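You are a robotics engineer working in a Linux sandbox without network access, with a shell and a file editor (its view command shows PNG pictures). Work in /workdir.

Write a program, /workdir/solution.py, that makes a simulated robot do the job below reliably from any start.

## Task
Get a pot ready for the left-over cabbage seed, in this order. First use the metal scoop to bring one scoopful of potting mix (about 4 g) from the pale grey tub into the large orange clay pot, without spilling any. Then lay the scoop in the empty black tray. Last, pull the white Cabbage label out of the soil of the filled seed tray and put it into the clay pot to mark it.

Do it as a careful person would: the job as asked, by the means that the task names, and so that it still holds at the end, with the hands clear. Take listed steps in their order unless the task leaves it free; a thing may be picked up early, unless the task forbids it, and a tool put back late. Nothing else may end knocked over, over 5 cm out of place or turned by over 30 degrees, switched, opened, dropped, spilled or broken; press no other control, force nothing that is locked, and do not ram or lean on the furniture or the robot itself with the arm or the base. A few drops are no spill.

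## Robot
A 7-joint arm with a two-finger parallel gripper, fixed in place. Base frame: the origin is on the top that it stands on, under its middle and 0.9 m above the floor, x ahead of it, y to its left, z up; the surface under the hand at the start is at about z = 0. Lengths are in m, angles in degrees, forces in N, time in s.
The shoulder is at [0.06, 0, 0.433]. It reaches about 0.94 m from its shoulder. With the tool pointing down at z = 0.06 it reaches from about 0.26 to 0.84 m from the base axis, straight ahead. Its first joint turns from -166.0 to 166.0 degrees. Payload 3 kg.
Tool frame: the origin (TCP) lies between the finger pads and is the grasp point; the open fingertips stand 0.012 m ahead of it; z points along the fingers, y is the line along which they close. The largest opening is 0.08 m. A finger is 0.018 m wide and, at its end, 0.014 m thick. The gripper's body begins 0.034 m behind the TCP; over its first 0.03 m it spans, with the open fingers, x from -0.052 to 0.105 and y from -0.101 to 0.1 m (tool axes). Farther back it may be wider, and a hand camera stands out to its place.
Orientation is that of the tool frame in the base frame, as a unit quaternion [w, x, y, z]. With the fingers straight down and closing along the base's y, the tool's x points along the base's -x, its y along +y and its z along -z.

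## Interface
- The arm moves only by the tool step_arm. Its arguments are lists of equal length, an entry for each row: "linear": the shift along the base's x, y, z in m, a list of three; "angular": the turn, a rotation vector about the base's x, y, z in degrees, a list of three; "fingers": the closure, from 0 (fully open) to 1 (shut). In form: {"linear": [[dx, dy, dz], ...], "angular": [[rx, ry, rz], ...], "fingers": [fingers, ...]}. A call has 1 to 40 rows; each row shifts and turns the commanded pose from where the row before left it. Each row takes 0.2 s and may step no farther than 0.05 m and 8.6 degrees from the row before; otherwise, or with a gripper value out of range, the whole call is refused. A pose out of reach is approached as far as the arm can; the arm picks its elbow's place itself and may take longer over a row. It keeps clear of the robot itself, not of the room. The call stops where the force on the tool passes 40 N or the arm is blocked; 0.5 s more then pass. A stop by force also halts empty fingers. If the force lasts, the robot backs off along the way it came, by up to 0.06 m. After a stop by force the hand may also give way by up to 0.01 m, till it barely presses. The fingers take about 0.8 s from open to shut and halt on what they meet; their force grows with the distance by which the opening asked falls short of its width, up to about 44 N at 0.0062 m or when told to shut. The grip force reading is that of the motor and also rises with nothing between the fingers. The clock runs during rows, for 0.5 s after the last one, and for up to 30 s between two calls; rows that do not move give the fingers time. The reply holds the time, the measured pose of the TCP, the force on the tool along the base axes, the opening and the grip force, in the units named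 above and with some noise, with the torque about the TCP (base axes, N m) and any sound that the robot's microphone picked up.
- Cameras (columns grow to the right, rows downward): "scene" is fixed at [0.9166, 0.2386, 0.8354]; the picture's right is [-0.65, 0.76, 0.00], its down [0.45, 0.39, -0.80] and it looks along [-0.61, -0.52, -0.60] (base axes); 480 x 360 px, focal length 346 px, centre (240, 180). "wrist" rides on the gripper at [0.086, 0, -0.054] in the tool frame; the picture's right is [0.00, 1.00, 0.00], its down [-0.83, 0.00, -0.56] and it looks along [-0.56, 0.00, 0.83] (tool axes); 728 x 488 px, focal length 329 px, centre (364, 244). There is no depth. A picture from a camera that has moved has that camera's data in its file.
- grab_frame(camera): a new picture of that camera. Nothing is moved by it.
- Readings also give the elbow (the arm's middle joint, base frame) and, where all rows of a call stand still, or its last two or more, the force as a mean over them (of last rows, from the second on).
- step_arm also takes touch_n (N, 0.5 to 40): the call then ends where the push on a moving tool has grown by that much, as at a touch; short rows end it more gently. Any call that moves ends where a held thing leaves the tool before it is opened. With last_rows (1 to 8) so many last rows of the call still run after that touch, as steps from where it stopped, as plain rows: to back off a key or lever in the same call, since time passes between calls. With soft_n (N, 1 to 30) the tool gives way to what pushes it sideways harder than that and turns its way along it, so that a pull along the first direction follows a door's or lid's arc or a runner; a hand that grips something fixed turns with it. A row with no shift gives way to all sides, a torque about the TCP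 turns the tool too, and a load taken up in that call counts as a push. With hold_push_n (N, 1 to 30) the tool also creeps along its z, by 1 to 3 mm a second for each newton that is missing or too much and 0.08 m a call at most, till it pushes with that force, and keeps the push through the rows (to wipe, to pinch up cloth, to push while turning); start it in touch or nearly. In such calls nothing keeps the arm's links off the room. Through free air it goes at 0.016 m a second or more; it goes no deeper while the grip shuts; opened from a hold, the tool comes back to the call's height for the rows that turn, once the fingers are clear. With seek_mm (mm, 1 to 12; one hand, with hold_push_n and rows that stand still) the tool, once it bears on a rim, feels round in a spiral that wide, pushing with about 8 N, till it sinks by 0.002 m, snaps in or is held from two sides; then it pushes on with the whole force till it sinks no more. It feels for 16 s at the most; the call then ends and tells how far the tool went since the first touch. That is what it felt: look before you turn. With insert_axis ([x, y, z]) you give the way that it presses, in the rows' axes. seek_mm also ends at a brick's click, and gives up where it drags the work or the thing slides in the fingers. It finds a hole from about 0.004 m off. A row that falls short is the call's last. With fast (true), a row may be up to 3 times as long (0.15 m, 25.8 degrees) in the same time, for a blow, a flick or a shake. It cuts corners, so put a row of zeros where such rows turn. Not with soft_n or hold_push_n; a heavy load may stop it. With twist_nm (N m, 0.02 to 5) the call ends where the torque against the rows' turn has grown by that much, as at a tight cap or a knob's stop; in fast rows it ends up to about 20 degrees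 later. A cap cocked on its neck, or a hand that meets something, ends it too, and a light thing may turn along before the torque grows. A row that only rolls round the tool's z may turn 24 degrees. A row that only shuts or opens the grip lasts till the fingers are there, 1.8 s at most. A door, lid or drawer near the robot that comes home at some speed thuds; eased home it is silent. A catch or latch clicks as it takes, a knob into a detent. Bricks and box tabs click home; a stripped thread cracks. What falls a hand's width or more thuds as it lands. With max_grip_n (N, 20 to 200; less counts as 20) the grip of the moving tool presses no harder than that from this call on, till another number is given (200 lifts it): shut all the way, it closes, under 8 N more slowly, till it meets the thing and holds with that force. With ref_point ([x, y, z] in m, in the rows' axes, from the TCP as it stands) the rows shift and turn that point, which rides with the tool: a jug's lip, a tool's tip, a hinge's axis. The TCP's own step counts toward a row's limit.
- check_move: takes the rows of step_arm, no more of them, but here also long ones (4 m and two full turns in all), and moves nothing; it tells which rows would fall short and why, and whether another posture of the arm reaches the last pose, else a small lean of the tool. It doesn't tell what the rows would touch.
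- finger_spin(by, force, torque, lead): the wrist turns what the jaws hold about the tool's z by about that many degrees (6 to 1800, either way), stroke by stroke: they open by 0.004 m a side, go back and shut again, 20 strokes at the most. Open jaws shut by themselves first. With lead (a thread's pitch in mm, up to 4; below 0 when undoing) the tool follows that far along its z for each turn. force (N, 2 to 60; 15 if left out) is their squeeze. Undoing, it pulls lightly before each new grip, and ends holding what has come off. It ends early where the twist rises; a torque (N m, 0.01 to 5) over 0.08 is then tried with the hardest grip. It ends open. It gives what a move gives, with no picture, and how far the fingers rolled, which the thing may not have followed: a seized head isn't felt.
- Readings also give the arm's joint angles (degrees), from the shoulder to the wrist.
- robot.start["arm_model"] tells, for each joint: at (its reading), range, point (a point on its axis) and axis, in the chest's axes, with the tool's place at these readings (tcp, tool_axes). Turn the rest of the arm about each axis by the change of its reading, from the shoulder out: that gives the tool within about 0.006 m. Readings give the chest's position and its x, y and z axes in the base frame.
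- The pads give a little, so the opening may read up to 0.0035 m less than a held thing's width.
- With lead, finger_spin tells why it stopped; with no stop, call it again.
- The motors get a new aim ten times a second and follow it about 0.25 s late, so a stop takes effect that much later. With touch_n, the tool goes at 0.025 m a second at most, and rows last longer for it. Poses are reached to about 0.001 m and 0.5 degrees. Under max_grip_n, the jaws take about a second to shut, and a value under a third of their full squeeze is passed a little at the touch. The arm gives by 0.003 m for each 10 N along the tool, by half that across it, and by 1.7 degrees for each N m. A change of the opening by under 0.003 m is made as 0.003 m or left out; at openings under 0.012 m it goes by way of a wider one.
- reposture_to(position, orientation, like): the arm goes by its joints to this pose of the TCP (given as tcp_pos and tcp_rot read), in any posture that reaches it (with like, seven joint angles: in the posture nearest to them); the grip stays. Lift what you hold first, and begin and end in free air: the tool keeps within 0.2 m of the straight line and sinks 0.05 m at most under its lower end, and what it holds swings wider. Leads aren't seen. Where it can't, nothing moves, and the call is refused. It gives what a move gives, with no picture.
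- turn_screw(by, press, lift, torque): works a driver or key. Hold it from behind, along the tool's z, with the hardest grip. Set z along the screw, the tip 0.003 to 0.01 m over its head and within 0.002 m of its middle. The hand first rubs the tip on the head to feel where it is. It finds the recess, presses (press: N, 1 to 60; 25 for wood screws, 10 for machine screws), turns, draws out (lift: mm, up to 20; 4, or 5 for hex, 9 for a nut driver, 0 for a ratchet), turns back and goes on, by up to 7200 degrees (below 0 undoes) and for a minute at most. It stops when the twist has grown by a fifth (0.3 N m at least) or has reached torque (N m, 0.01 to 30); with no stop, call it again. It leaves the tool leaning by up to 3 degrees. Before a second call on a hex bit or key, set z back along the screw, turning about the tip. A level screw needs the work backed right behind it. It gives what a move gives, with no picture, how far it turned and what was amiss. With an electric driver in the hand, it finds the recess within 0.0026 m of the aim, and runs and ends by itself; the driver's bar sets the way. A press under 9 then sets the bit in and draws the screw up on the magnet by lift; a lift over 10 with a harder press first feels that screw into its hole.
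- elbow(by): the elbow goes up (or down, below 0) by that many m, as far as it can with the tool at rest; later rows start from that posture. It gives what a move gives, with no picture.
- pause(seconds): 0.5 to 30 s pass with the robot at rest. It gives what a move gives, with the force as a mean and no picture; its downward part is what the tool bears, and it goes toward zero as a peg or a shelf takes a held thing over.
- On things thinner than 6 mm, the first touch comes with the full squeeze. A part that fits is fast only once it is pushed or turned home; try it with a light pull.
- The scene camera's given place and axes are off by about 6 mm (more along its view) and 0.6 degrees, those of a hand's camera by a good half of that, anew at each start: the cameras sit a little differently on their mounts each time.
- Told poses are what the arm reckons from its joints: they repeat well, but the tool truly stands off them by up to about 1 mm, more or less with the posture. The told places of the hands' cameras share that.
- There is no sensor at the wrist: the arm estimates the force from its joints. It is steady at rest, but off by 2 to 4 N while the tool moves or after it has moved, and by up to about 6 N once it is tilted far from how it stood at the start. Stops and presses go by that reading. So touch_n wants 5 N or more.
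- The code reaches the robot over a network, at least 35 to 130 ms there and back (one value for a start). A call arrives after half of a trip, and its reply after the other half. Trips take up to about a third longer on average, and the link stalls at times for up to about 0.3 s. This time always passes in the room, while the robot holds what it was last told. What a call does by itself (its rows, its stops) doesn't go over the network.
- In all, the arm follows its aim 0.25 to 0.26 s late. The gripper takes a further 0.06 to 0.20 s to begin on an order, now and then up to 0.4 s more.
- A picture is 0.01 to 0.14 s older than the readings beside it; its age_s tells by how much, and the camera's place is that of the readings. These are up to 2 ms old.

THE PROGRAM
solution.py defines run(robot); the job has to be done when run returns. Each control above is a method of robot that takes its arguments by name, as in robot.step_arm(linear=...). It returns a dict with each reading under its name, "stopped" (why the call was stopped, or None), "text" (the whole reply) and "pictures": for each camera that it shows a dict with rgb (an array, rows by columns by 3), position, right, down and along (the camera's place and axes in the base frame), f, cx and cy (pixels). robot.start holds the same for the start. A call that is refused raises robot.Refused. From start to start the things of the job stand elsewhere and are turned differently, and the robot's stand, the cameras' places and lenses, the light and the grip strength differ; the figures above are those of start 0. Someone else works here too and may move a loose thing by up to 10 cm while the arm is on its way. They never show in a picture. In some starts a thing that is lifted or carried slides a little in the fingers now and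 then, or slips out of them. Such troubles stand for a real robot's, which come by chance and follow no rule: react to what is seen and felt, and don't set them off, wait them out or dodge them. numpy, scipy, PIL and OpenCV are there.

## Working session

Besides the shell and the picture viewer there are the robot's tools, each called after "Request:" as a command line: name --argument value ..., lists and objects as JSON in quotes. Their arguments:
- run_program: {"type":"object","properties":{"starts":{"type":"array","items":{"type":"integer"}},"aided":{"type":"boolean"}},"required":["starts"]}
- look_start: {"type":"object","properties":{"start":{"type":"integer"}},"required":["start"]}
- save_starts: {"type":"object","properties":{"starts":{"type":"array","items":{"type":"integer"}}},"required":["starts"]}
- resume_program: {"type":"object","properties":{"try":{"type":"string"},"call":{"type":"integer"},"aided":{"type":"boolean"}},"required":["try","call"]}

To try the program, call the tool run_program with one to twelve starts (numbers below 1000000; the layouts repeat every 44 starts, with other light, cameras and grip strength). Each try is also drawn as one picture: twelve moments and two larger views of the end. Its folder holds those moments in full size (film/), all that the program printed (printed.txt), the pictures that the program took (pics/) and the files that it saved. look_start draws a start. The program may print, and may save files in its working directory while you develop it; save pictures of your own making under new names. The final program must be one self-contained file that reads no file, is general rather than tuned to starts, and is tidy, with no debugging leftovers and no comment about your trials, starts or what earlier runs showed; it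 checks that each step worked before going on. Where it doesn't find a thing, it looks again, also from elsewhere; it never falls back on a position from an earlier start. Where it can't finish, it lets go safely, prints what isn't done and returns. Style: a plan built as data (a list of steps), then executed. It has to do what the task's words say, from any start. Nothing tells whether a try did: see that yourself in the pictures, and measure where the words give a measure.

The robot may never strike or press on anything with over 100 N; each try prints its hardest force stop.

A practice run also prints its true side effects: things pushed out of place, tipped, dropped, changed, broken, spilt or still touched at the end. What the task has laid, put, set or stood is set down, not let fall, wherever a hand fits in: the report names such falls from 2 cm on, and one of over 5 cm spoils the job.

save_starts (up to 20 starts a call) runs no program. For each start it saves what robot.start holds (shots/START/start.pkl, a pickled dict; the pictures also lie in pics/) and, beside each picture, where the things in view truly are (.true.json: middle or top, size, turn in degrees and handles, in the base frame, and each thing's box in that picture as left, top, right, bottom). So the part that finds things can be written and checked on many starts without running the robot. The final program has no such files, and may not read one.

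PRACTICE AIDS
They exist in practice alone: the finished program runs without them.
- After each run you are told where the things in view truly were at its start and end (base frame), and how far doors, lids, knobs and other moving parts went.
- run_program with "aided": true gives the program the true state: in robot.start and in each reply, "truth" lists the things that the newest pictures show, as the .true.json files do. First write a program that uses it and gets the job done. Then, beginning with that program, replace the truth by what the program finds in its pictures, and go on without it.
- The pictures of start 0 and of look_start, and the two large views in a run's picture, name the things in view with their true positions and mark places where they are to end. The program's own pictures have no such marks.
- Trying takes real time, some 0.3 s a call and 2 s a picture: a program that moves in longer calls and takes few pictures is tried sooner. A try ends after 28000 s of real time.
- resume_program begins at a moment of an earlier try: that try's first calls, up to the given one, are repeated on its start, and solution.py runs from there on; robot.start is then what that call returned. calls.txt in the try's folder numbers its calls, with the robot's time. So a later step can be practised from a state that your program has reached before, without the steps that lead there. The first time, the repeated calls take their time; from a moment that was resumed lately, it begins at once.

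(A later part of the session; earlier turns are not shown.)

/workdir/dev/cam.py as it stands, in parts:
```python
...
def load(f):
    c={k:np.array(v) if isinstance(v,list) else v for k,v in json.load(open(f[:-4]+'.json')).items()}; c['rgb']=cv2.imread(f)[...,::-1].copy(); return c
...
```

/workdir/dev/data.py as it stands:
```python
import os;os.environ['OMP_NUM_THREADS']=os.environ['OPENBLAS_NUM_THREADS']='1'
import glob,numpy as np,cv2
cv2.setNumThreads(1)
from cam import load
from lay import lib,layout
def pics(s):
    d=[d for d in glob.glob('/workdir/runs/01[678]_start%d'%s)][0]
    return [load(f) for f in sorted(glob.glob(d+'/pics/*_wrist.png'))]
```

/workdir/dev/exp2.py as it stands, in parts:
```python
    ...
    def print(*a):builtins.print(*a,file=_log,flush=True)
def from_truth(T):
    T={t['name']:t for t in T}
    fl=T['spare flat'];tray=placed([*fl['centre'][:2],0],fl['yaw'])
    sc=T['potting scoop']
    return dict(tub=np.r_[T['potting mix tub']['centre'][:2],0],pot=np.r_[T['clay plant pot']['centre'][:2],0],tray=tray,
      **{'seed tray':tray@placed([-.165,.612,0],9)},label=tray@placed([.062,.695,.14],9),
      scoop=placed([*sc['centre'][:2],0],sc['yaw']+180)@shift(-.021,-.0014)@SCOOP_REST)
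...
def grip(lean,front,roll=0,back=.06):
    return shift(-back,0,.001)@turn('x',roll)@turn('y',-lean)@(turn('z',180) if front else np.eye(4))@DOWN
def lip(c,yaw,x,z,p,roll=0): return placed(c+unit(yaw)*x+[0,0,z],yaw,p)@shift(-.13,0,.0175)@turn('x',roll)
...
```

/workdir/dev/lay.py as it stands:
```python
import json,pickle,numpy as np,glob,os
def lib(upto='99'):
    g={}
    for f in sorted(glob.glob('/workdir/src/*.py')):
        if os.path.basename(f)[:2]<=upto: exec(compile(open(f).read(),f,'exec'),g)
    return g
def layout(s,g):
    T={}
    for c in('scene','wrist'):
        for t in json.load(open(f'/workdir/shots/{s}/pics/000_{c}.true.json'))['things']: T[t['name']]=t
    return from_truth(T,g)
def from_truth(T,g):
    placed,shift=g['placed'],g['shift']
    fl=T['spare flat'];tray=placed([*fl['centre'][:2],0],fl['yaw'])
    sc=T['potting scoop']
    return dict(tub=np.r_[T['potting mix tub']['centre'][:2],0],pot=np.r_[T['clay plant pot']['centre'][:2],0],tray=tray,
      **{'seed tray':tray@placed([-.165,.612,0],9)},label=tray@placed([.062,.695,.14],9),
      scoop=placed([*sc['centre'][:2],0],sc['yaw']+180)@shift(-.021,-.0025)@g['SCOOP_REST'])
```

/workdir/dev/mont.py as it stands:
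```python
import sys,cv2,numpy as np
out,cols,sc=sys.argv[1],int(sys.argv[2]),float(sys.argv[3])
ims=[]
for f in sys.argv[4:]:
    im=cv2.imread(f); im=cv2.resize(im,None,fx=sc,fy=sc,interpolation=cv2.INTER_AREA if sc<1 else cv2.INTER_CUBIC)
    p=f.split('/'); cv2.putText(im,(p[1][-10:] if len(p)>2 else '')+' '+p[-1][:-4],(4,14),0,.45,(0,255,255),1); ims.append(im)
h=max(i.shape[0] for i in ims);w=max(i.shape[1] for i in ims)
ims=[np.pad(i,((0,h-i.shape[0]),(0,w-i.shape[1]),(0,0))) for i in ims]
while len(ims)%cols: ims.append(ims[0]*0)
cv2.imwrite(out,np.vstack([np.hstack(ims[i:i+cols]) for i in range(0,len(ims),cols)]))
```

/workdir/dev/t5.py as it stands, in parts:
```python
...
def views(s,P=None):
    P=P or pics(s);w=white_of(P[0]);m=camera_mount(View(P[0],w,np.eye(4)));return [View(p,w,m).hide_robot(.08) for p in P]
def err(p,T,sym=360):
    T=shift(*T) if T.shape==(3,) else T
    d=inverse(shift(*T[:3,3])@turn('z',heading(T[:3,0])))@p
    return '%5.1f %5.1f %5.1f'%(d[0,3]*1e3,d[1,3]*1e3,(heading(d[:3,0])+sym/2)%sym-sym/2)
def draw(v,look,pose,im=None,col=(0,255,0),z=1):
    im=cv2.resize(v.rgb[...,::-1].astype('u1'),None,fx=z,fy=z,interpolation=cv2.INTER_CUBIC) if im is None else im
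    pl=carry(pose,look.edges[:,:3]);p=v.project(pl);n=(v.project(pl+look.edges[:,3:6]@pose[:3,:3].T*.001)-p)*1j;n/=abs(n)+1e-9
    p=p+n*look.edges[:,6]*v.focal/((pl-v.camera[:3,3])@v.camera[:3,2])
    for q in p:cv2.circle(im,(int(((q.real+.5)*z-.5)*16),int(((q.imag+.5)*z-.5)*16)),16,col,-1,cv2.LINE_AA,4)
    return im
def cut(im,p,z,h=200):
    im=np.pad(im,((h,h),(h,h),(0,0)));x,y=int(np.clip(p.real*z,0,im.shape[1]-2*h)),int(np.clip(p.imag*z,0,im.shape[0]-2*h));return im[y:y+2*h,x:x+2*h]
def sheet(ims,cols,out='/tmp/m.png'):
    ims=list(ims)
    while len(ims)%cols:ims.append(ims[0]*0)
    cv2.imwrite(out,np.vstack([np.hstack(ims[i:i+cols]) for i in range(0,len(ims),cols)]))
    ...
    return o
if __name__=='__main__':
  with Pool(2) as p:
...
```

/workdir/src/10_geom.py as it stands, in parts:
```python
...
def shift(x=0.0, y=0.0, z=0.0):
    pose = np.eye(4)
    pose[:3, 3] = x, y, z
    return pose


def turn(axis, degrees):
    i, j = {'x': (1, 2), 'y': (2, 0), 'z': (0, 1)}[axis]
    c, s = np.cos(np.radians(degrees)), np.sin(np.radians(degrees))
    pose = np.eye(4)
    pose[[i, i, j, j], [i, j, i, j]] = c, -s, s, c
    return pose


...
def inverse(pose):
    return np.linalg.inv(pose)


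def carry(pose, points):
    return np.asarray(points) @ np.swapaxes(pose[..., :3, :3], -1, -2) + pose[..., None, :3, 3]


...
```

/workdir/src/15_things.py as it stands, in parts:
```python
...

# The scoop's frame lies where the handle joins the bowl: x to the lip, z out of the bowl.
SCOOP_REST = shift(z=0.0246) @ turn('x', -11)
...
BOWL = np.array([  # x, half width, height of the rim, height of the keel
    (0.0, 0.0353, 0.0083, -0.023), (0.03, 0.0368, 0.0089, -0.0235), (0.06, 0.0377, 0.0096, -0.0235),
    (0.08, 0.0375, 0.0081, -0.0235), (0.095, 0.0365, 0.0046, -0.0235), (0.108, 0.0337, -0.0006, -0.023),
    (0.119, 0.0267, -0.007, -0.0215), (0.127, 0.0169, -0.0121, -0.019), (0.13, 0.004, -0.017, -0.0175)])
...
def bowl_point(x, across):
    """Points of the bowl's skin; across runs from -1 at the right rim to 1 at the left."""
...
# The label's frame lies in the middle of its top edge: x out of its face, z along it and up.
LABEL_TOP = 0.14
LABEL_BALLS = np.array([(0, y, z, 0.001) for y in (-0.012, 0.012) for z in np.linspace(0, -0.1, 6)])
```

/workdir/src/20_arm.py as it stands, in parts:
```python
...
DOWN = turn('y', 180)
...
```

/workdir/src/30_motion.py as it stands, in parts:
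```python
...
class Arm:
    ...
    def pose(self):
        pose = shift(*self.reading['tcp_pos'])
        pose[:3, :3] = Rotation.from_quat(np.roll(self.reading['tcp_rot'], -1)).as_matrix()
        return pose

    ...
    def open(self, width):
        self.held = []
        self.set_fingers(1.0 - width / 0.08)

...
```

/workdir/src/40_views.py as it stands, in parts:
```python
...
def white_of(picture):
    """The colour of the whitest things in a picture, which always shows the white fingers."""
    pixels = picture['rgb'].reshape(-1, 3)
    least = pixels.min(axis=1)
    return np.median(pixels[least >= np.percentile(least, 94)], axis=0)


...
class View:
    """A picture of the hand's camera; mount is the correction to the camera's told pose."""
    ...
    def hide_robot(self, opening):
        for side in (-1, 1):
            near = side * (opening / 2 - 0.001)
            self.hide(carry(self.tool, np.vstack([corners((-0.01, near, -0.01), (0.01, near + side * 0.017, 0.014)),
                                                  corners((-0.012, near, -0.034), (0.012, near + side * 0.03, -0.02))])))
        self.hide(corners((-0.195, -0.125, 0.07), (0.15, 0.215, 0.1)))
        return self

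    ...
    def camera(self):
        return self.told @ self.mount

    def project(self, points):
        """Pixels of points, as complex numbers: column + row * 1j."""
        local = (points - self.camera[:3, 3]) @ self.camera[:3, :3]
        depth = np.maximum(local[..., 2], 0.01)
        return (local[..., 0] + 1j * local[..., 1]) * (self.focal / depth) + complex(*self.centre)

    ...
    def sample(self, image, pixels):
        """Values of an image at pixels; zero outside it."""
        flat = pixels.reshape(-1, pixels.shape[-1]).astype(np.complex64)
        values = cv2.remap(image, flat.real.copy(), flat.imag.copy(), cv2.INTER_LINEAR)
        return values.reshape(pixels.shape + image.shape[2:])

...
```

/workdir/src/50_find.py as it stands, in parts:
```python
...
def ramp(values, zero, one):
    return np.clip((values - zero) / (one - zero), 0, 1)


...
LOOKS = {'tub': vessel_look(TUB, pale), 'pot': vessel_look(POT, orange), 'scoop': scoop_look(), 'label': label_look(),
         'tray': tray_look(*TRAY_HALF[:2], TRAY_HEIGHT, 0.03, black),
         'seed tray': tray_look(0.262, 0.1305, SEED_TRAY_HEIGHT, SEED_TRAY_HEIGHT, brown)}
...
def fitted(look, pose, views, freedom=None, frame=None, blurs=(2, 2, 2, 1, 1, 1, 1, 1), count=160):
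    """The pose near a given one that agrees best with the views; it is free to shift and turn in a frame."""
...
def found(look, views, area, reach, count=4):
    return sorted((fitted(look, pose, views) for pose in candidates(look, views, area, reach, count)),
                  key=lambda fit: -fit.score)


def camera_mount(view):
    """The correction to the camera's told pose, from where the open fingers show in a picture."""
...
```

```bash
cd /workdir/dev && cat > t10.py <<'E'
from t5 import *
def one(s):
    V=views(s);T=layout(s,g);o='%2d'%s;ims=[]
    L=LOOKS['label'];F=found(L,V[6:8],T['label']@shift(z=-.14),(.05,.05),3);f=F[0]
    o+=' L %s e%.2f t%.2f n%.2f'%(err(f.pose,T['label'],180),f.edge,f.tint,F[1].score-f.score)
    p=f.pose if f.pose[:3,0]@T['label'][:3,0]>0 else f.pose@turn('z',180)
    f6=fitted(L,p,V[6:8],(.002,.002,.003,4,4,5),blurs=(2,2,2,1,1,1,1,1,1,1),count=400);d=inverse(T['label'])@f6.pose
    o+=' 6: %s z%.1f %s e%.2f'%(err(f6.pose,T['label']),d[2,3]*1e3,Rotation.from_matrix(d[:3,:3]).as_rotvec(degrees=True).round(0),f6.edge)
    ims+=[cut(draw(v,L,f6.pose,z=3),v.project(carry(f6.pose,[(0,0,-.03)]))[0],3,130) for v in V[6:8]]
    L=LOOKS['scoop'];F=found(L,V[4:6],shift(*T['scoop'][:2,3]),(.1,.1),3);f=F[0]
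    o+=' S %s r%5.1f e%.2f t%.2f n%.2f'%(err(f.pose,T['scoop']),np.degrees(np.arcsin(f.pose[2,1])),f.edge,f.tint,F[1].score-f.score)
    f6=fitted(L,f.pose,V[4:6],(.002,.002,.003,4,2,2),blurs=(2,2,2,1,1,1,1,1,1,1),count=300)
    o+=' z%.1f p%.1f r%.1f'%(f6.pose[2,3]*1e3,np.degrees(np.arcsin(-f6.pose[2,0])),np.degrees(np.arcsin(f6.pose[2,1])))
    ims+=[cut(draw(v,L,f.pose,z=1.1),v.project(carry(f.pose,[(.02,0,0)]))[0],1.1,130) for v in V[4:6]]
    return o,ims
if __name__=='__main__':
  I=[]
  with Pool(2) as p:
    for r,ims in p.imap(one,[int(a) for a in sys.argv[1:]] or range(32)):print(r,flush=True);I.append(ims)
  sheet(sum([I[i] for i in(0,1,4,8,15,21,23,24)],[]),8)
E
python t10.py
```

```text
 0 L   2.2   0.1   4.9 e0.99 t0.99 n-0.41 6:   1.8  -0.5   4.2 z1.0 [0. 1. 4.] e1.09 S   2.2   0.6   0.5 r-10.7 e0.77 t0.98 n-0.38 z25.3 p0.7 r-11.1
 1 L   3.6   1.9   6.2 e0.85 t0.99 n-1.32 6:   1.3   0.3   6.1 z3.1 [1. 1. 6.] e1.04 S   1.5   1.0   0.2 r -7.9 e0.74 t0.97 n-0.43 z26.4 p0.4 r-8.7
 2 L   3.1   1.0   3.7 e0.86 t0.99 n-1.58 6:   1.0  -0.1   4.0 z2.8 [0. 1. 4.] e1.11 S  -1.8   0.8   1.0 r-15.1 e0.66 t0.95 n-0.60 z23.9 p-1.2 r-15.6
 3 L   2.9   0.4   4.6 e0.97 t0.99 n-1.15 6:   1.5  -0.7   4.0 z2.2 [1. 1. 4.] e1.11 S  -1.5   1.6   0.4 r-10.7 e0.90 t0.91 n-0.33 z24.9 p-0.2 r-11.0
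 4 L   4.0  -2.7  -3.0 e0.89 t0.98 n-1.04 6:   1.2  -3.6   2.3 z3.7 [0. 1. 2.] e1.16 S   0.3  -2.8   0.7 r-11.0 e0.77 t0.91 n-0.27 z25.3 p0.2 r-11.2
 5 L   3.2   3.1   5.0 e0.86 t0.99 n-1.24 6:   1.2   1.7   5.7 z2.8 [0. 2. 6.] e1.08 S  -1.5   3.8  -0.4 r-10.6 e0.81 t0.98 n-0.73 z26.4 p-1.1 r-9.2
 6 L   3.2   1.2   5.2 e0.92 t0.99 n-1.24 6:   2.1   0.1   4.8 z1.9 [0. 2. 5.] e1.05 S  -2.8   1.6   1.3 r-14.3 e0.62 t0.97 n-0.48 z24.4 p-0.3 r-14.5
 7 L   2.7   1.6   4.4 e1.04 t0.99 n-1.69 6:   1.9   1.0   4.9 z1.1 [0. 1. 5.] e1.11 S  -1.3   1.1   0.5 r-12.5 e0.83 t0.98 n-0.59 z24.9 p1.3 r-12.8
 8 L   3.8   0.5   5.1 e0.96 t0.99 n-1.23 6:   2.7  -0.5   5.9 z1.4 [1. 1. 6.] e1.07 S  -1.2   0.3  -0.1 r-11.3 e0.65 t0.98 n-0.25 z25.1 p-1.4 r-10.5
 9 L   1.7   2.0   6.2 e0.94 t0.99 n-1.54 6:   0.5   1.1   5.7 z2.1 [0. 1. 6.] e1.05 S  -2.6   0.4  -0.2 r-11.1 e0.72 t0.99 n-0.33 z26.0 p2.4 r-12.3
10 L  -0.2   1.5   4.4 e0.92 t0.99 n-1.29 6:  -0.8   0.6   4.4 z1.5 [0. 2. 4.] e1.07 S   0.0  -0.6   0.3 r-11.4 e0.85 t0.93 n-0.49 z26.0 p-0.8 r-11.0
11 L   3.1   3.5   5.1 e0.89 t0.99 n-1.11 6:   1.4   2.2   5.6 z2.4 [0. 2. 6.] e1.09 S  -3.1   1.0   0.6 r-10.5 e0.83 t0.90 n-0.49 z25.4 p-0.1 r-10.7
12 L   3.4   0.2   5.9 e0.88 t0.99 n-0.97 6:   1.6  -1.1   5.2 z2.5 [1. 1. 5.] e1.03 S   0.7  -0.1  -0.0 r-12.8 e0.64 t0.92 n-0.31 z23.8 p0.5 r-12.7
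13 L   3.2   2.0   5.4 e1.01 t0.98 n-1.41 6:   2.5   1.2   5.2 z0.8 [ 1. -1.  5.] e1.04 S  -1.8  -0.8  -0.3 r-11.0 e0.82 t0.92 n-0.27 z24.1 p0.1 r-10.5
14 L   1.4   3.1   5.0 e0.96 t0.99 n-1.16 6:   0.2   2.0   4.9 z1.8 [1. 1. 5.] e1.09 S   1.8   0.7  -0.6 r-10.9 e0.72 t0.86 n-0.18 z24.3 p-0.1 r-10.9
15 L   4.0   1.2  -3.5 e0.89 t0.99 n-1.42 6:   1.3   0.1   5.1 z2.8 [1. 1. 5.] e1.09 S   3.2   1.2   0.0 r-10.9 e0.78 t0.99 n-0.39 z24.3 p0.0 r-10.9
16 L   6.6   1.6  -5.3 e0.80 t0.99 n-1.15 6:   3.6   0.8   5.4 z2.8 [0. 2. 5.] e1.01 S  -2.7  -0.1   1.2 r -9.0 e0.71 t0.90 n-0.14 z25.0 p-2.7 r-9.6
17 L   2.9   0.5   4.1 e0.99 t0.99 n-1.57 6:   0.9  -0.8   3.8 z2.8 [ 1. -0.  4.] e1.12 S  -1.3   2.2  -0.1 r-11.0 e0.80 t0.90 n-0.39 z25.4 p-0.7 r-11.7
18 L   3.1   0.7   3.9 e0.91 t0.99 n-1.34 6:   0.9  -0.7   4.5 z3.1 [1. 1. 5.] e1.09 S  -1.2   1.3  -0.3 r-11.4 e0.74 t0.96 n-0.41 z25.6 p0.2 r-11.0
19 L   1.3   0.6   5.1 e1.05 t0.99 n-1.49 6:   1.4   0.3   4.0 z0.3 [0. 2. 4.] e1.13 S  -1.4   1.6  -0.2 r-11.6 e0.74 t0.99 n-0.44 z24.8 p0.3 r-11.5
20 L   3.5   0.7   5.3 e0.93 t0.99 n-1.33 6:   2.4  -0.1   5.2 z1.6 [0. 1. 5.] e1.07 S  -0.3   2.6   0.2 r-11.9 e0.80 t0.98 n-0.57 z25.8 p0.9 r-12.0
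21 L   1.4   1.5   7.8 e0.72 t0.99 n-0.79 6:   2.5   1.4   5.4 z7.6 [0. 3. 5.] e0.97 S  -0.8   5.8   0.4 r-11.3 e0.71 t0.94 n-0.29 z23.4 p0.8 r-12.3
22 L   2.3   3.3  -0.1 e0.91 t0.98 n-1.56 6:   0.5   2.4   3.1 z2.6 [1. 1. 3.] e1.14 S   0.2  -0.6   0.3 r-10.9 e0.73 t0.80 n-0.59 z23.6 p0.5 r-10.4
23 L   2.1   2.3   5.2 e1.06 t0.99 n-1.52 6:   2.3   1.9   5.1 z-0.0 [0. 2. 5.] e1.11 S   0.1   1.4  -0.0 r -8.5 e0.77 t0.88 n-0.56 z24.8 p-0.8 r-8.8
24 L   2.8   1.4   5.4 e0.94 t0.99 n-0.85 6:   1.7   0.3   5.3 z1.8 [1. 1. 5.] e1.07 S  -1.5   0.6   0.4 r-10.6 e0.65 t0.78 n-0.20 z26.2 p1.3 r-10.6
25 L   1.8   1.5   5.5 e1.04 t0.99 n-1.70 6:   2.5   1.2   3.9 z-0.5 [0. 2. 4.] e1.06 S  -0.8   1.7   0.5 r -9.8 e0.83 t0.82 n-0.45 z24.6 p-1.7 r-10.1
26 L   3.5   2.4  -3.7 e0.81 t0.98 n-1.01 6:   0.4   1.3   3.6 z3.7 [1. 1. 4.] e1.11 S  -2.3   0.5  -0.2 r-11.3 e0.91 t0.98 n-0.53 z24.6 p-0.8 r-11.4
27 L   1.8   1.8   4.6 e0.99 t0.99 n-1.25 6:   0.3   0.6   5.1 z1.8 [1. 1. 5.] e1.10 S  -0.0   4.0  -1.6 r -6.4 e0.60 t0.89 n-0.12 z25.1 p0.9 r-6.3
28 L   3.0  -0.0  -1.0 e0.86 t0.99 n-1.44 6:   0.5  -1.2   3.4 z3.4 [1. 1. 3.] e1.13 S  -1.0   2.7   0.6 r-10.2 e0.88 t0.98 n-0.75 z24.7 p-0.6 r-10.5
29 L   2.7   0.3   3.3 e0.92 t0.99 n-1.41 6:   0.5  -1.1   3.9 z2.8 [1. 0. 4.] e1.13 S  -0.4   1.2  -0.7 r-12.0 e0.84 t0.90 n-0.61 z25.8 p-0.9 r-10.0
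30 L   1.6   0.1   5.1 e1.04 t0.99 n-1.29 6:   1.4  -0.4   5.8 z0.4 [0. 2. 6.] e1.09 S  -2.3   0.4  -0.0 r -9.3 e0.77 t0.93 n-0.29 z25.4 p-0.5 r-9.7
31 L   0.8   0.5   5.2 e1.03 t0.99 n-1.42 6:  -0.0  -0.2   4.5 z1.1 [1. 1. 5.] e1.09 S  -1.5   0.6  -0.2 r-12.1 e0.80 t0.91 n-0.40 z26.0 p-2.0 r-9.6
```

View /tmp/m.png

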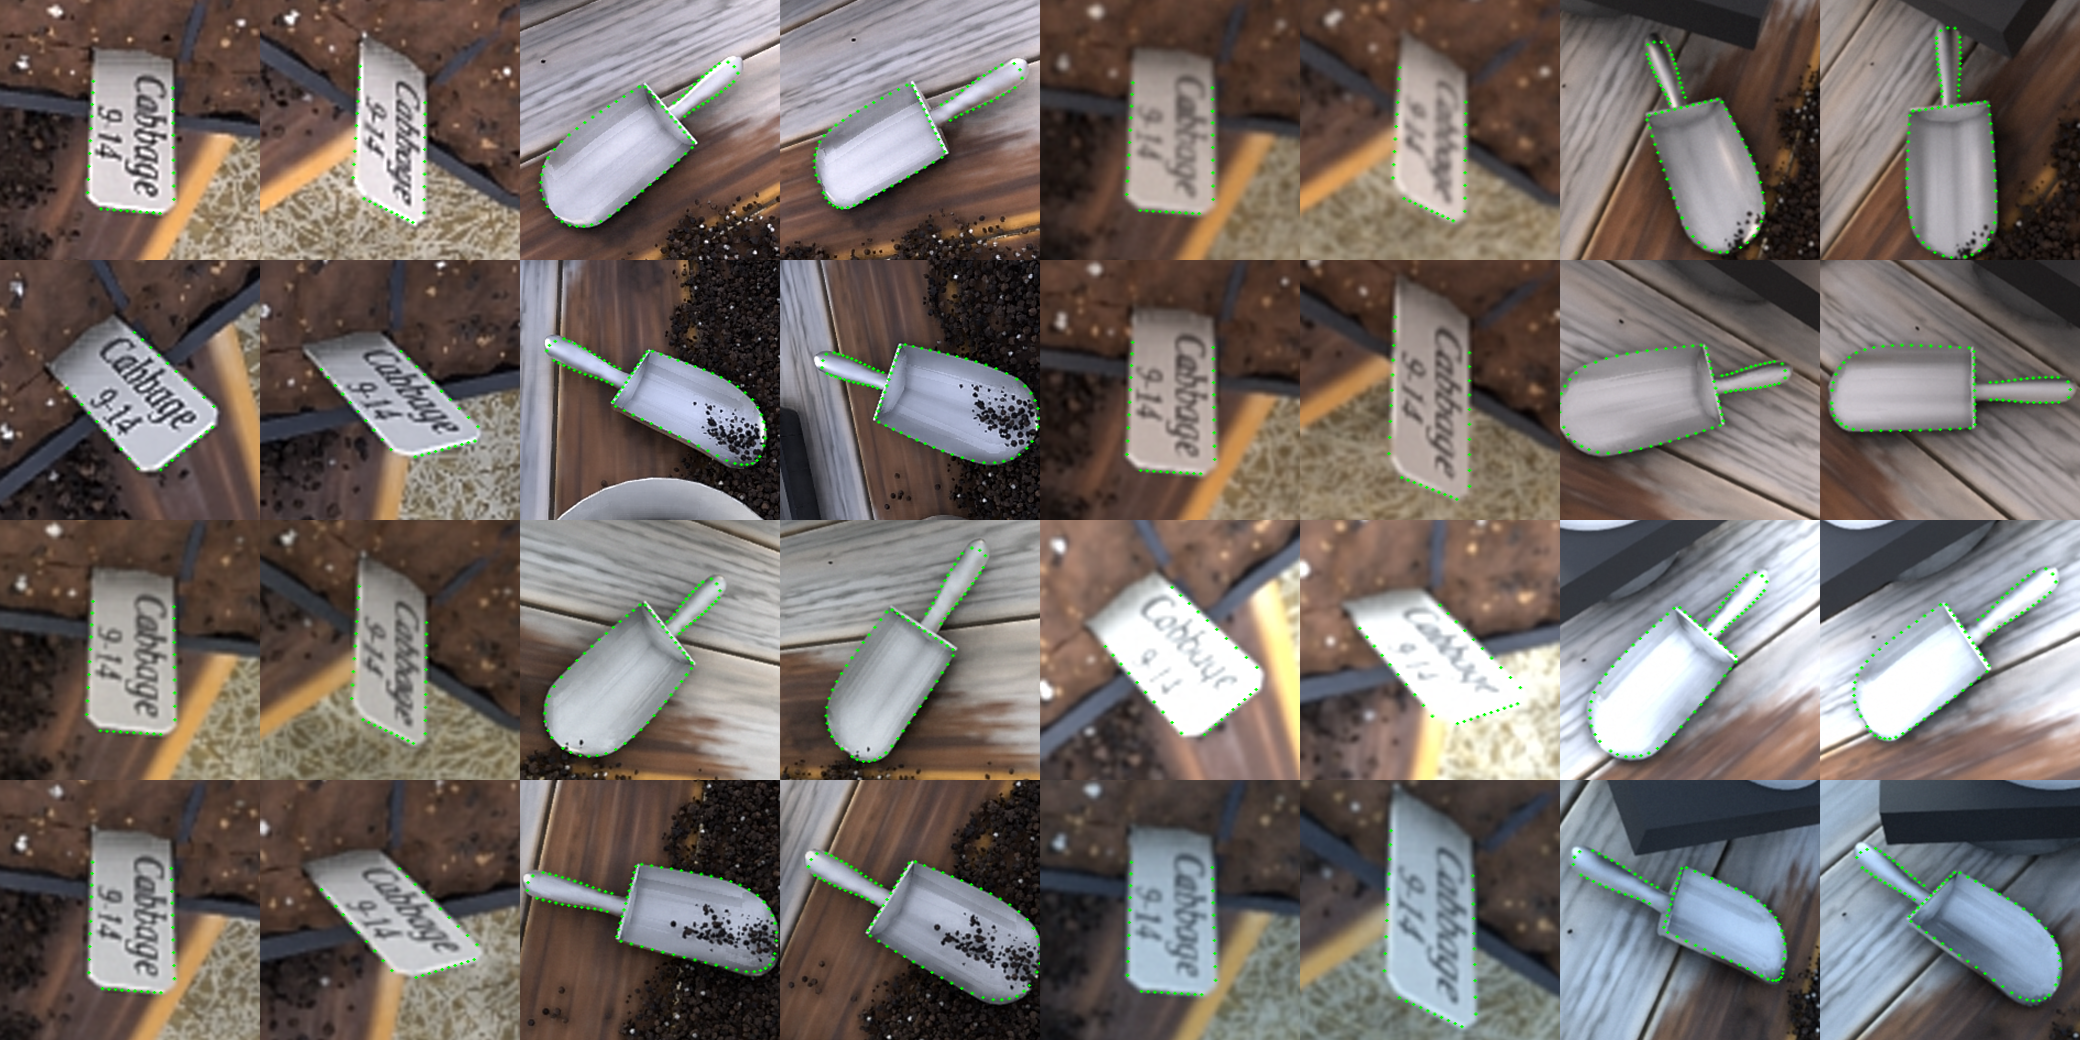

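```bash
cd /workdir && sed -i 's/^LABEL_TOP = 0.14$/LABEL_TOP = 0.142/' src/15_things.py && sed -i 's/placed(\[.062,.695,.14\],9)/placed([.0632,.6955,.142],13.8)/' dev/lay.py dev/exp2.py && python dev/mont.py /tmp/m.png 5 0.5 runs/015_start27/pics/*_wrist.png && grep -c . runs/015_start27/printed.txt && ls runs/015_start4/pics/*_wrist.png | tr '\n' ' '
```

```text
128
runs/015_start4/pics/000_wrist.png runs/015_start4/pics/006_wrist.png runs/015_start4/pics/013_wrist.png runs/015_start4/pics/019_wrist.png runs/015_start4/pics/024_wrist.png runs/015_start4/pics/035_wrist.png runs/015_start4/pics/043_wrist.png runs/015_start4/pics/054_wrist.png runs/015_start4/pics/061_wrist.png runs/015_start4/pics/071_wrist.png runs/015_start4/pics/075_wrist.png runs/015_start4/pics/078_wrist.png runs/015_start4/pics/081_wrist.png runs/015_start4/pics/084_wrist.png runs/015_start4/pics/088_wrist.png runs/015_start4/pics/092_wrist.png runs/015_start4/pics/095_wrist.png runs/015_start4/pics/101_wrist.png runs/015_start4/pics/110_wrist.png runs/015_start4/pics/114_wrist.png 
```

View /tmp/m.png

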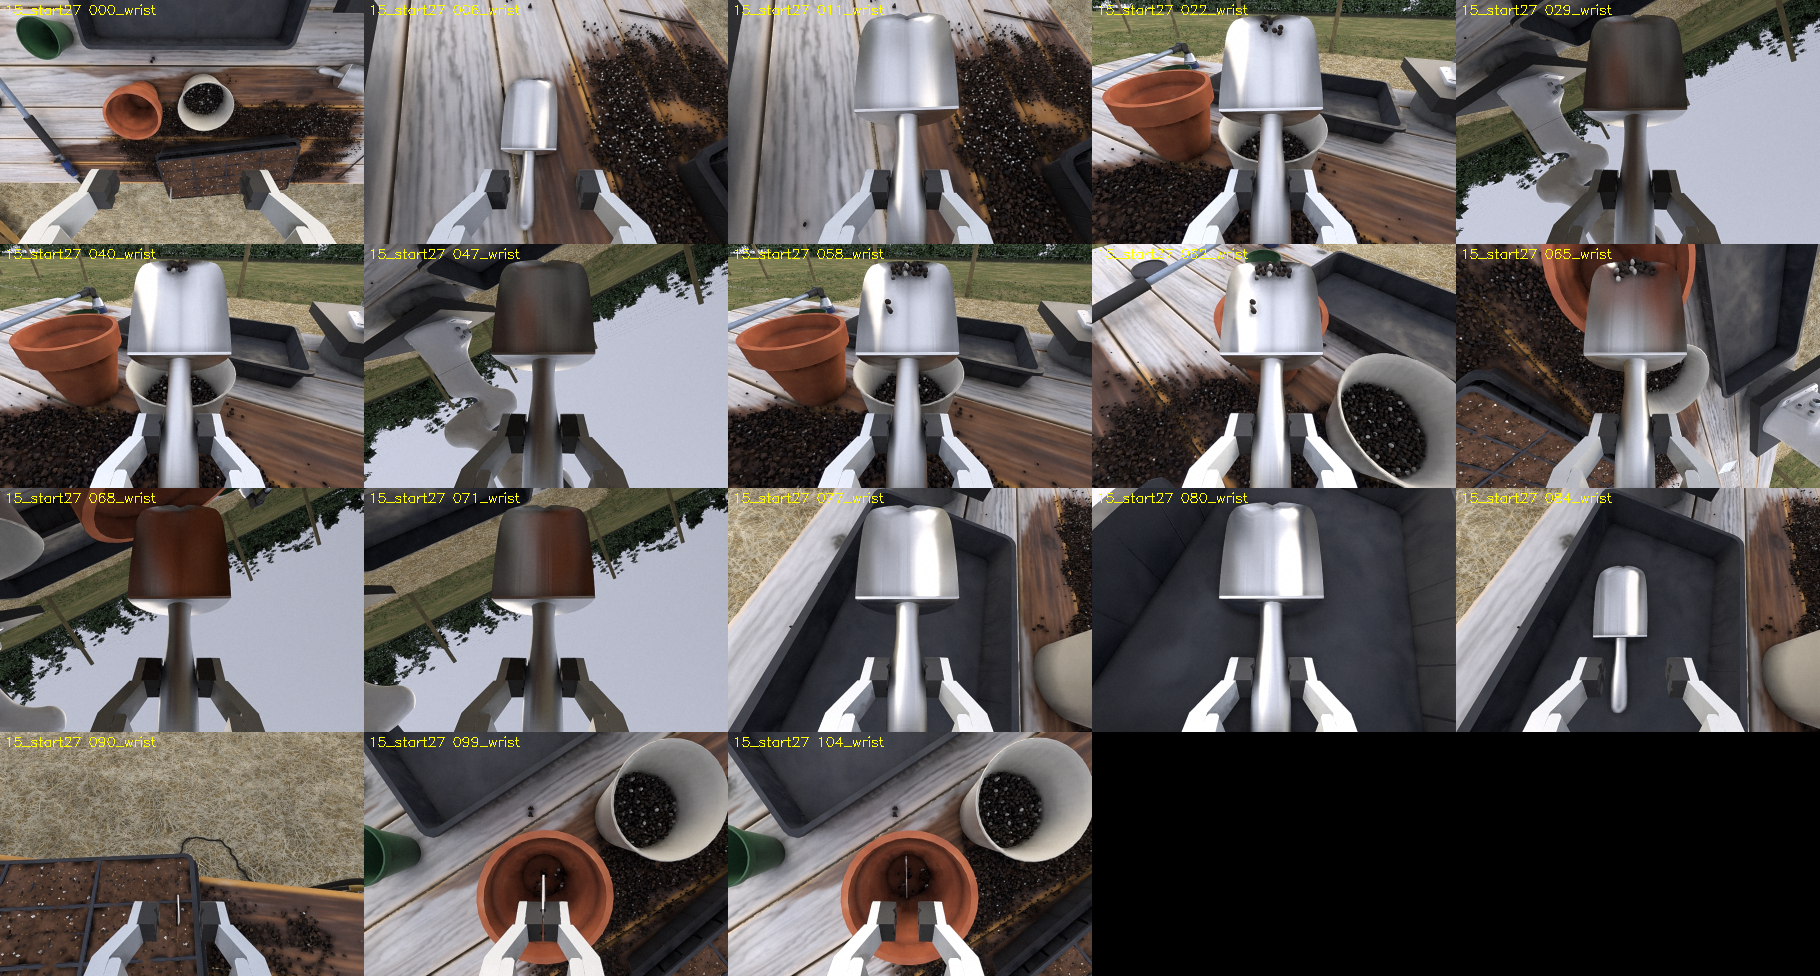

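```bash
cd /workdir && cat > dev/t11.py <<'E'
from t5 import *
fs=sorted(glob.glob('/workdir/runs/013_start27/pics/*_wrist.png'))[2:]+['/workdir/runs/015_start4/pics/%03d_wrist.png'%i for i in(24,35,54,71,75)]+['/workdir/runs/015_start27/pics/%03d_wrist.png'%i for i in(22,58)]
ims=[]
for f in fs:
    im=cv2.resize(cv2.imread(f)[0:260,234:494],None,fx=1.2,fy=1.2,interpolation=cv2.INTER_CUBIC);cv2.putText(im,f[14:25]+f[-14:-10],(2,305),0,.5,(0,255,255));ims.append(im)
sheet(ims,6);print(len(ims))
E
cd dev; python t11.py; cat run6.py
```

```text
23
import itertools
LABEL_BALLS=np.array([(0,y,z,.001) for y in(-.012,.012) for z in(0,-.025,-.05,-.075,-.1)])
def label_grips():
    grips,prices=[],[]
    for side,dip,skew,flip,(aside,below) in itertools.product((-1,1),range(20,91,10),(-12,-8,-4,0,4,8,12),(0,180),((.004,.008),(.011,.004))):
        grips.append(shift(0,-side*aside,-below)@turn('z',side*90+skew)@turn('y',dip+90)@turn('z',flip))
        prices.append((skew/12)**2+aside*20+(90-dip)/300)
    return np.array(grips),np.array(prices)
def run(robot):
    a=A(robot);a.watch=('label','seed');sc=from_truth(robot.start['truth'])
    G,pr=label_grips();T=sc['label']@G
    i=a.approach([shift(z=z)@T for z in(.06,.045,.03,.015,0)],sc,4,pr,opening=.03)
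    print(i,pr[i],G[i].round(3));a.open(.03);a.wait(.5);a.shot()
    a.move([T[i]],.01);a.shot();a.set_fingers(1.,max_grip_n=20);a.wait(.5);a.shot();a.shot('scene')
    a.held=np.c_[carry(inverse(G[i]),LABEL_BALLS[:,:3]),LABEL_BALLS[:,3]]
    for z in(.01,.03,.06):a.move([shift(z=z)@T[i]],.005)
    a.shot();a.move([shift(z=.1)@T[i]],.01);a.shot('scene')
    # release poses
    rng=np.random.default_rng(0);N=6000
    yaw,lean,spin=rng.uniform(0,360,N),rng.uniform(0,45,N),rng.uniform(0,360,N);r=rng.uniform(0,.03,N);ph=rng.uniform(0,360,N)
    L=np.array([placed(sc['pot']+unit(ph[k])*r[k],yaw[k],lean[k])@turn('z',spin[k])@shift(z=.1) for k in range(N)])
    balls=np.array(ARM_BALLS[7]+finger_balls(.012)+a.held.tolist());low=np.full(N,np.inf)
    live=np.arange(N)
    for z in np.arange(.12,.011,-.004):
        P=carry(shift(z=z)@L[live]@inverse(np.eye(4))@G[i],balls[:,:3]);ok=(vessel_gap(P,sc['pot'],POT)-balls[:,3]).min(1)>.005
        live=live[ok];low[live]=z
    top=carry(L,np.zeros((1,3)))[:,0];low[np.linalg.norm(top[:,:2]-sc['pot'][:2],axis=1)>.055]=np.inf
    mid=low+.05*np.cos(np.radians(lean));k=np.argsort(mid)[:1200];k=k[np.isfinite(low[k])]
    R=np.array([shift(z=low[j])@L[j]@G[i] for j in k]);up=np.array([shift(z=.16)@L[j]@G[i] for j in k])
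    j=a.approach([up,R],sc,3,mid[k]*60,opening=.012);print('low',low[k[j]],'lean',lean[k[j]],'best',low[k[0]],lean[k[0]])
    a.shot();a.move([R[j]],.015);a.shot();a.shot('scene');a.open(.014);a.wait(1);a.shot();a.move([up[j]],.02);a.shot()
```

View /tmp/m.png

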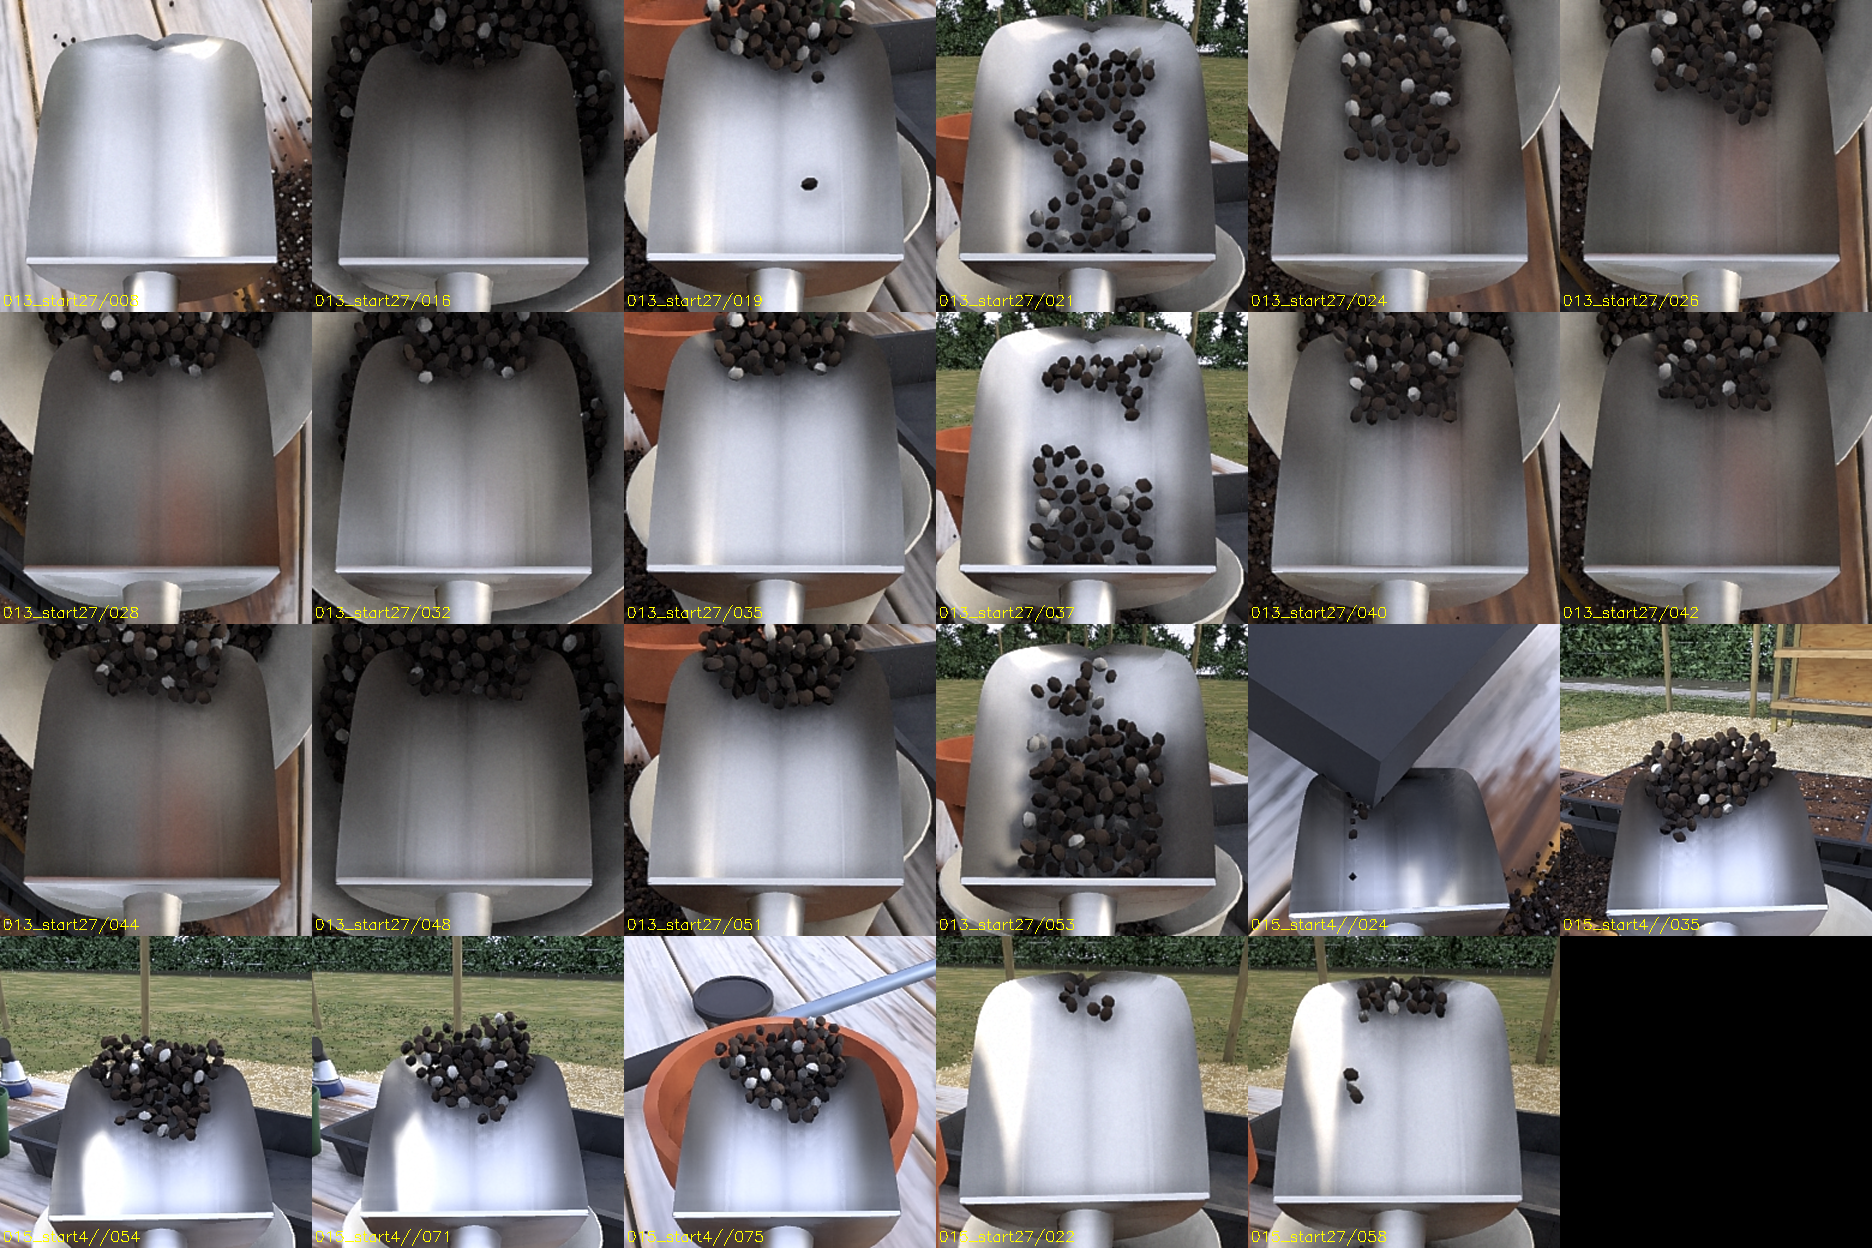

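```bash
cd /workdir && cat dev/run5.py && cat >> src/50_find.py <<'E'
def scoop_in_hand(view, grip):
    """The held scoop's pose, which may have slid or swung away from a known grip."""
    pose = view.tool @ inverse(grip)
    frame = shift(*view.tool[:3, 3] - pose[:3, 3]) @ pose
    return fitted(LOOKS['scoop'], pose, [view], (0.004, 0.001, 0.002, 6, 5, 1), frame,
                  blurs=(8, 8, 4, 4, 4, 2, 2, 2, 2, 1, 1, 1), count=300)


def load_of(view, scoop):
    """Grams of mix that show in the bowl, and the share of them that lies at the lip."""
    x = np.arange(0, 0.124, 0.0007)
    floor = carry(scoop, bowl_point(x[:, None], np.linspace(-0.72, 0.72, 80)) + [0, 0, GRAIN_WIDTH / 2])
    pixels = view.project(floor)
    light = view.sample(view.lab[..., 0], pixels) + 16
    plate = view.project(carry(scoop, [(0.001, 0, BOWL[0, 2])]))[0]
    shown = view.sample(view.clear, pixels) * (pixels.imag < plate.imag - 3)
    bare = cv2.blur(cv2.morphologyEx(light * shown, cv2.MORPH_CLOSE, np.ones((71, 11))), (9, 9))
    dark = ramp(light / (bare + 1), 0.66, 0.5) * shown
    sight = floor - view.camera[:3, 3]
    area = np.abs((np.cross(*np.gradient(floor, axis=(0, 1))) * sight).sum(axis=-1)) / np.linalg.norm(sight, axis=-1)
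    grains = (dark * area).sum(axis=1) / (np.pi / 4 * GRAIN_WIDTH ** 2)
    return grains.sum() * GRAIN_GRAMS, grains[x > 0.105].sum() / (grains.sum() + 1), light, dark


E
python - <<'E'
s=open('/workdir/src/15_things.py').read()
s=s.replace("# The scoop's frame","GRAIN_WIDTH, GRAIN_GRAMS = 0.0055, 0.115\n\n# The scoop's frame")
open('/workdir/src/15_things.py','w').write(s)
E
cat > dev/t12.py <<'E'
from t5 import *
def hg(back,lean,roll,flip):return shift(-back, 0, 0.001) @ turn('x', roll) @ turn('y', -lean) @ turn('z', flip) @ DOWN
ims=[]
for d,ns in(('013_start27',(8,19,21,37,53,24)),('015_start27',(11,22,58,62,65,77)),('015_start4',(24,35,54,75,78,88))):
    P=[load('/workdir/runs/%s/pics/%03d_wrist.png'%(d,n)) for n in(0,)+ns];w=white_of(P[0]);m=camera_mount(View(P[0],w,np.eye(4)))
    for n,p in zip(ns,P[1:]):
        v=View(p,w,m).hide_robot(.0215);g0=hg(.05,57,0,180);t=time.time();f=scoop_in_hand(v,g0);t=time.time()-t
        D=inverse(v.tool@inverse(g0)@shift(-.05))@f.pose@shift(-.05);gr,lip,light,dark=load_of(v,f.pose)
        print(d,n,(D[:3,3]*1e3).round(1),Rotation.from_matrix(D[:3,:3]).as_rotvec(degrees=True).round(1),'e%.2f t%.2f'%(f.edge,f.tint),'pitch %.1f'%np.degrees(np.arcsin(-f.pose[2,0])),'n %.0f lip %.2f'%(gr/.115,lip),'%.2fs'%t)
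        im=draw(v,LOOKS['scoop'],f.pose)[:354,234:494];o=np.vstack([(np.hstack([light*2,dark*255])[::-1]).clip(0,255).astype('u1')]);o=np.pad(o,((0,0),(0,100)))
        ims.append(np.vstack([im,np.dstack([o]*3)]))
sheet(ims,6)
E
cd dev; python t12.py
```

```text
def run(robot):
    a=A(robot);J0=np.array([-56.5,7.3,15.9,168,65.9,57.5,-6.6]);J1=np.array([-86.2,-33.8,60.3,162.6,11.9,23.6,-126]);a.f=1.
    def t(J,tag):
        try:a.repose(J);print(tag,'OK');return True
        except robot.Refused as e:print(tag,'refused',e)
    for part in(1,.9,.75,.6,.5,.4,.25,.1):
        if t(J0+(J1-J0)*part,part):break
    if t(J1,'rest'):t(J0,'back')
    else:
        a.go(list(frames(np.linspace(a.last['joint angles'],J1,12))[1:,7]));t(J1,'after rows')
013_start27 8 [-0.2  0.5  1.9] [-1.3  1.5 -0.5] e0.80 t0.98 pitch 1.4 n 0 lip 0.00 0.14s
013_start27 19 [ 4.2  0.3 -0.2] [4.6 8.1 3.1] e0.59 t0.94 pitch -6.8 n 1 lip 0.00 0.14s
013_start27 21 [-0.4  0.   2.2] [-0.7 -1.2 -0.2] e0.78 t0.72 pitch -36.1 n 71 lip 0.09 0.14s
013_start27 37 [ 1.3 -0.2  4.2] [ 0.8 -0.  -0.3] e0.68 t0.90 pitch -34.9 n 49 lip 0.27 0.13s
013_start27 53 [ 1.7 -0.   3.1] [-0.6 -0.  -0.4] e0.75 t0.66 pitch -34.7 n 64 lip 0.10 0.13s
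013_start27 24 [-0.1 -0.1  1.4] [-0.6 -1.3 -0.2] e0.74 t0.66 pitch 48.6 n 69 lip 0.23 0.13s
015_start27 11 [-0.9  0.2  2. ] [-2.4  1.1  0.8] e0.78 t0.98 pitch 1.2 n 0 lip 0.00 0.13s
015_start27 22 [-0.7  0.1  0.9] [-1.8  0.9  0.6] e0.87 t0.98 pitch -30.7 n 7 lip 0.88 0.13s
015_start27 58 [-0.5 -0.   0.7] [-0.5  1.7  0.3] e0.87 t0.97 pitch -30.2 n 17 lip 0.81 0.14s
015_start27 62 [-0.3  0.2 -0.1] [-0.7  1.5  0.1] e0.72 t0.97 pitch -8.5 n 17 lip 0.81 0.13s
015_start27 65 [-0.6  0.4  0.4] [-0.7  1.6  0. ] e0.79 t0.69 pitch 48.6 n 9 lip 0.89 0.13s
015_start27 77 [-0.6  0.3  0.7] [-0.4  1.8  0.2] e0.82 t0.94 pitch 2.0 n 0 lip 0.00 0.14s
015_start4 24 [-8.  -1.1 -2.9] [-8.6  0.7 -0.7] e0.42 t0.73 pitch 1.1 n 14 lip 0.00 0.14s
015_start4 35 [-11.9  -3.1  -2. ] [-4.  30.1 -0. ] e0.25 t0.89 pitch -2.1 n 2 lip 0.00 0.13s
015_start4 54 [-1.2  0.1 -1.6] [-0.6 16.1  0.6] e0.73 t0.66 pitch -15.8 n 32 lip 0.46 0.13s
015_start4 75 [-0.7  0.2 -2.3] [-0.7 14.5 -0. ] e0.71 t0.73 pitch 4.4 n 31 lip 0.55 0.13s
015_start4 78 [ 0.8  0.1 -0.8] [-0.5 10.5 -0.2] e0.72 t0.64 pitch 55.6 n 27 lip 0.62 0.14s
015_start4 88 [-0.5 -0.3 -1.9] [-0.3  9.5 -0. ] e0.85 t0.80 pitch 9.4 n 0 lip 0.00 0.13s
```

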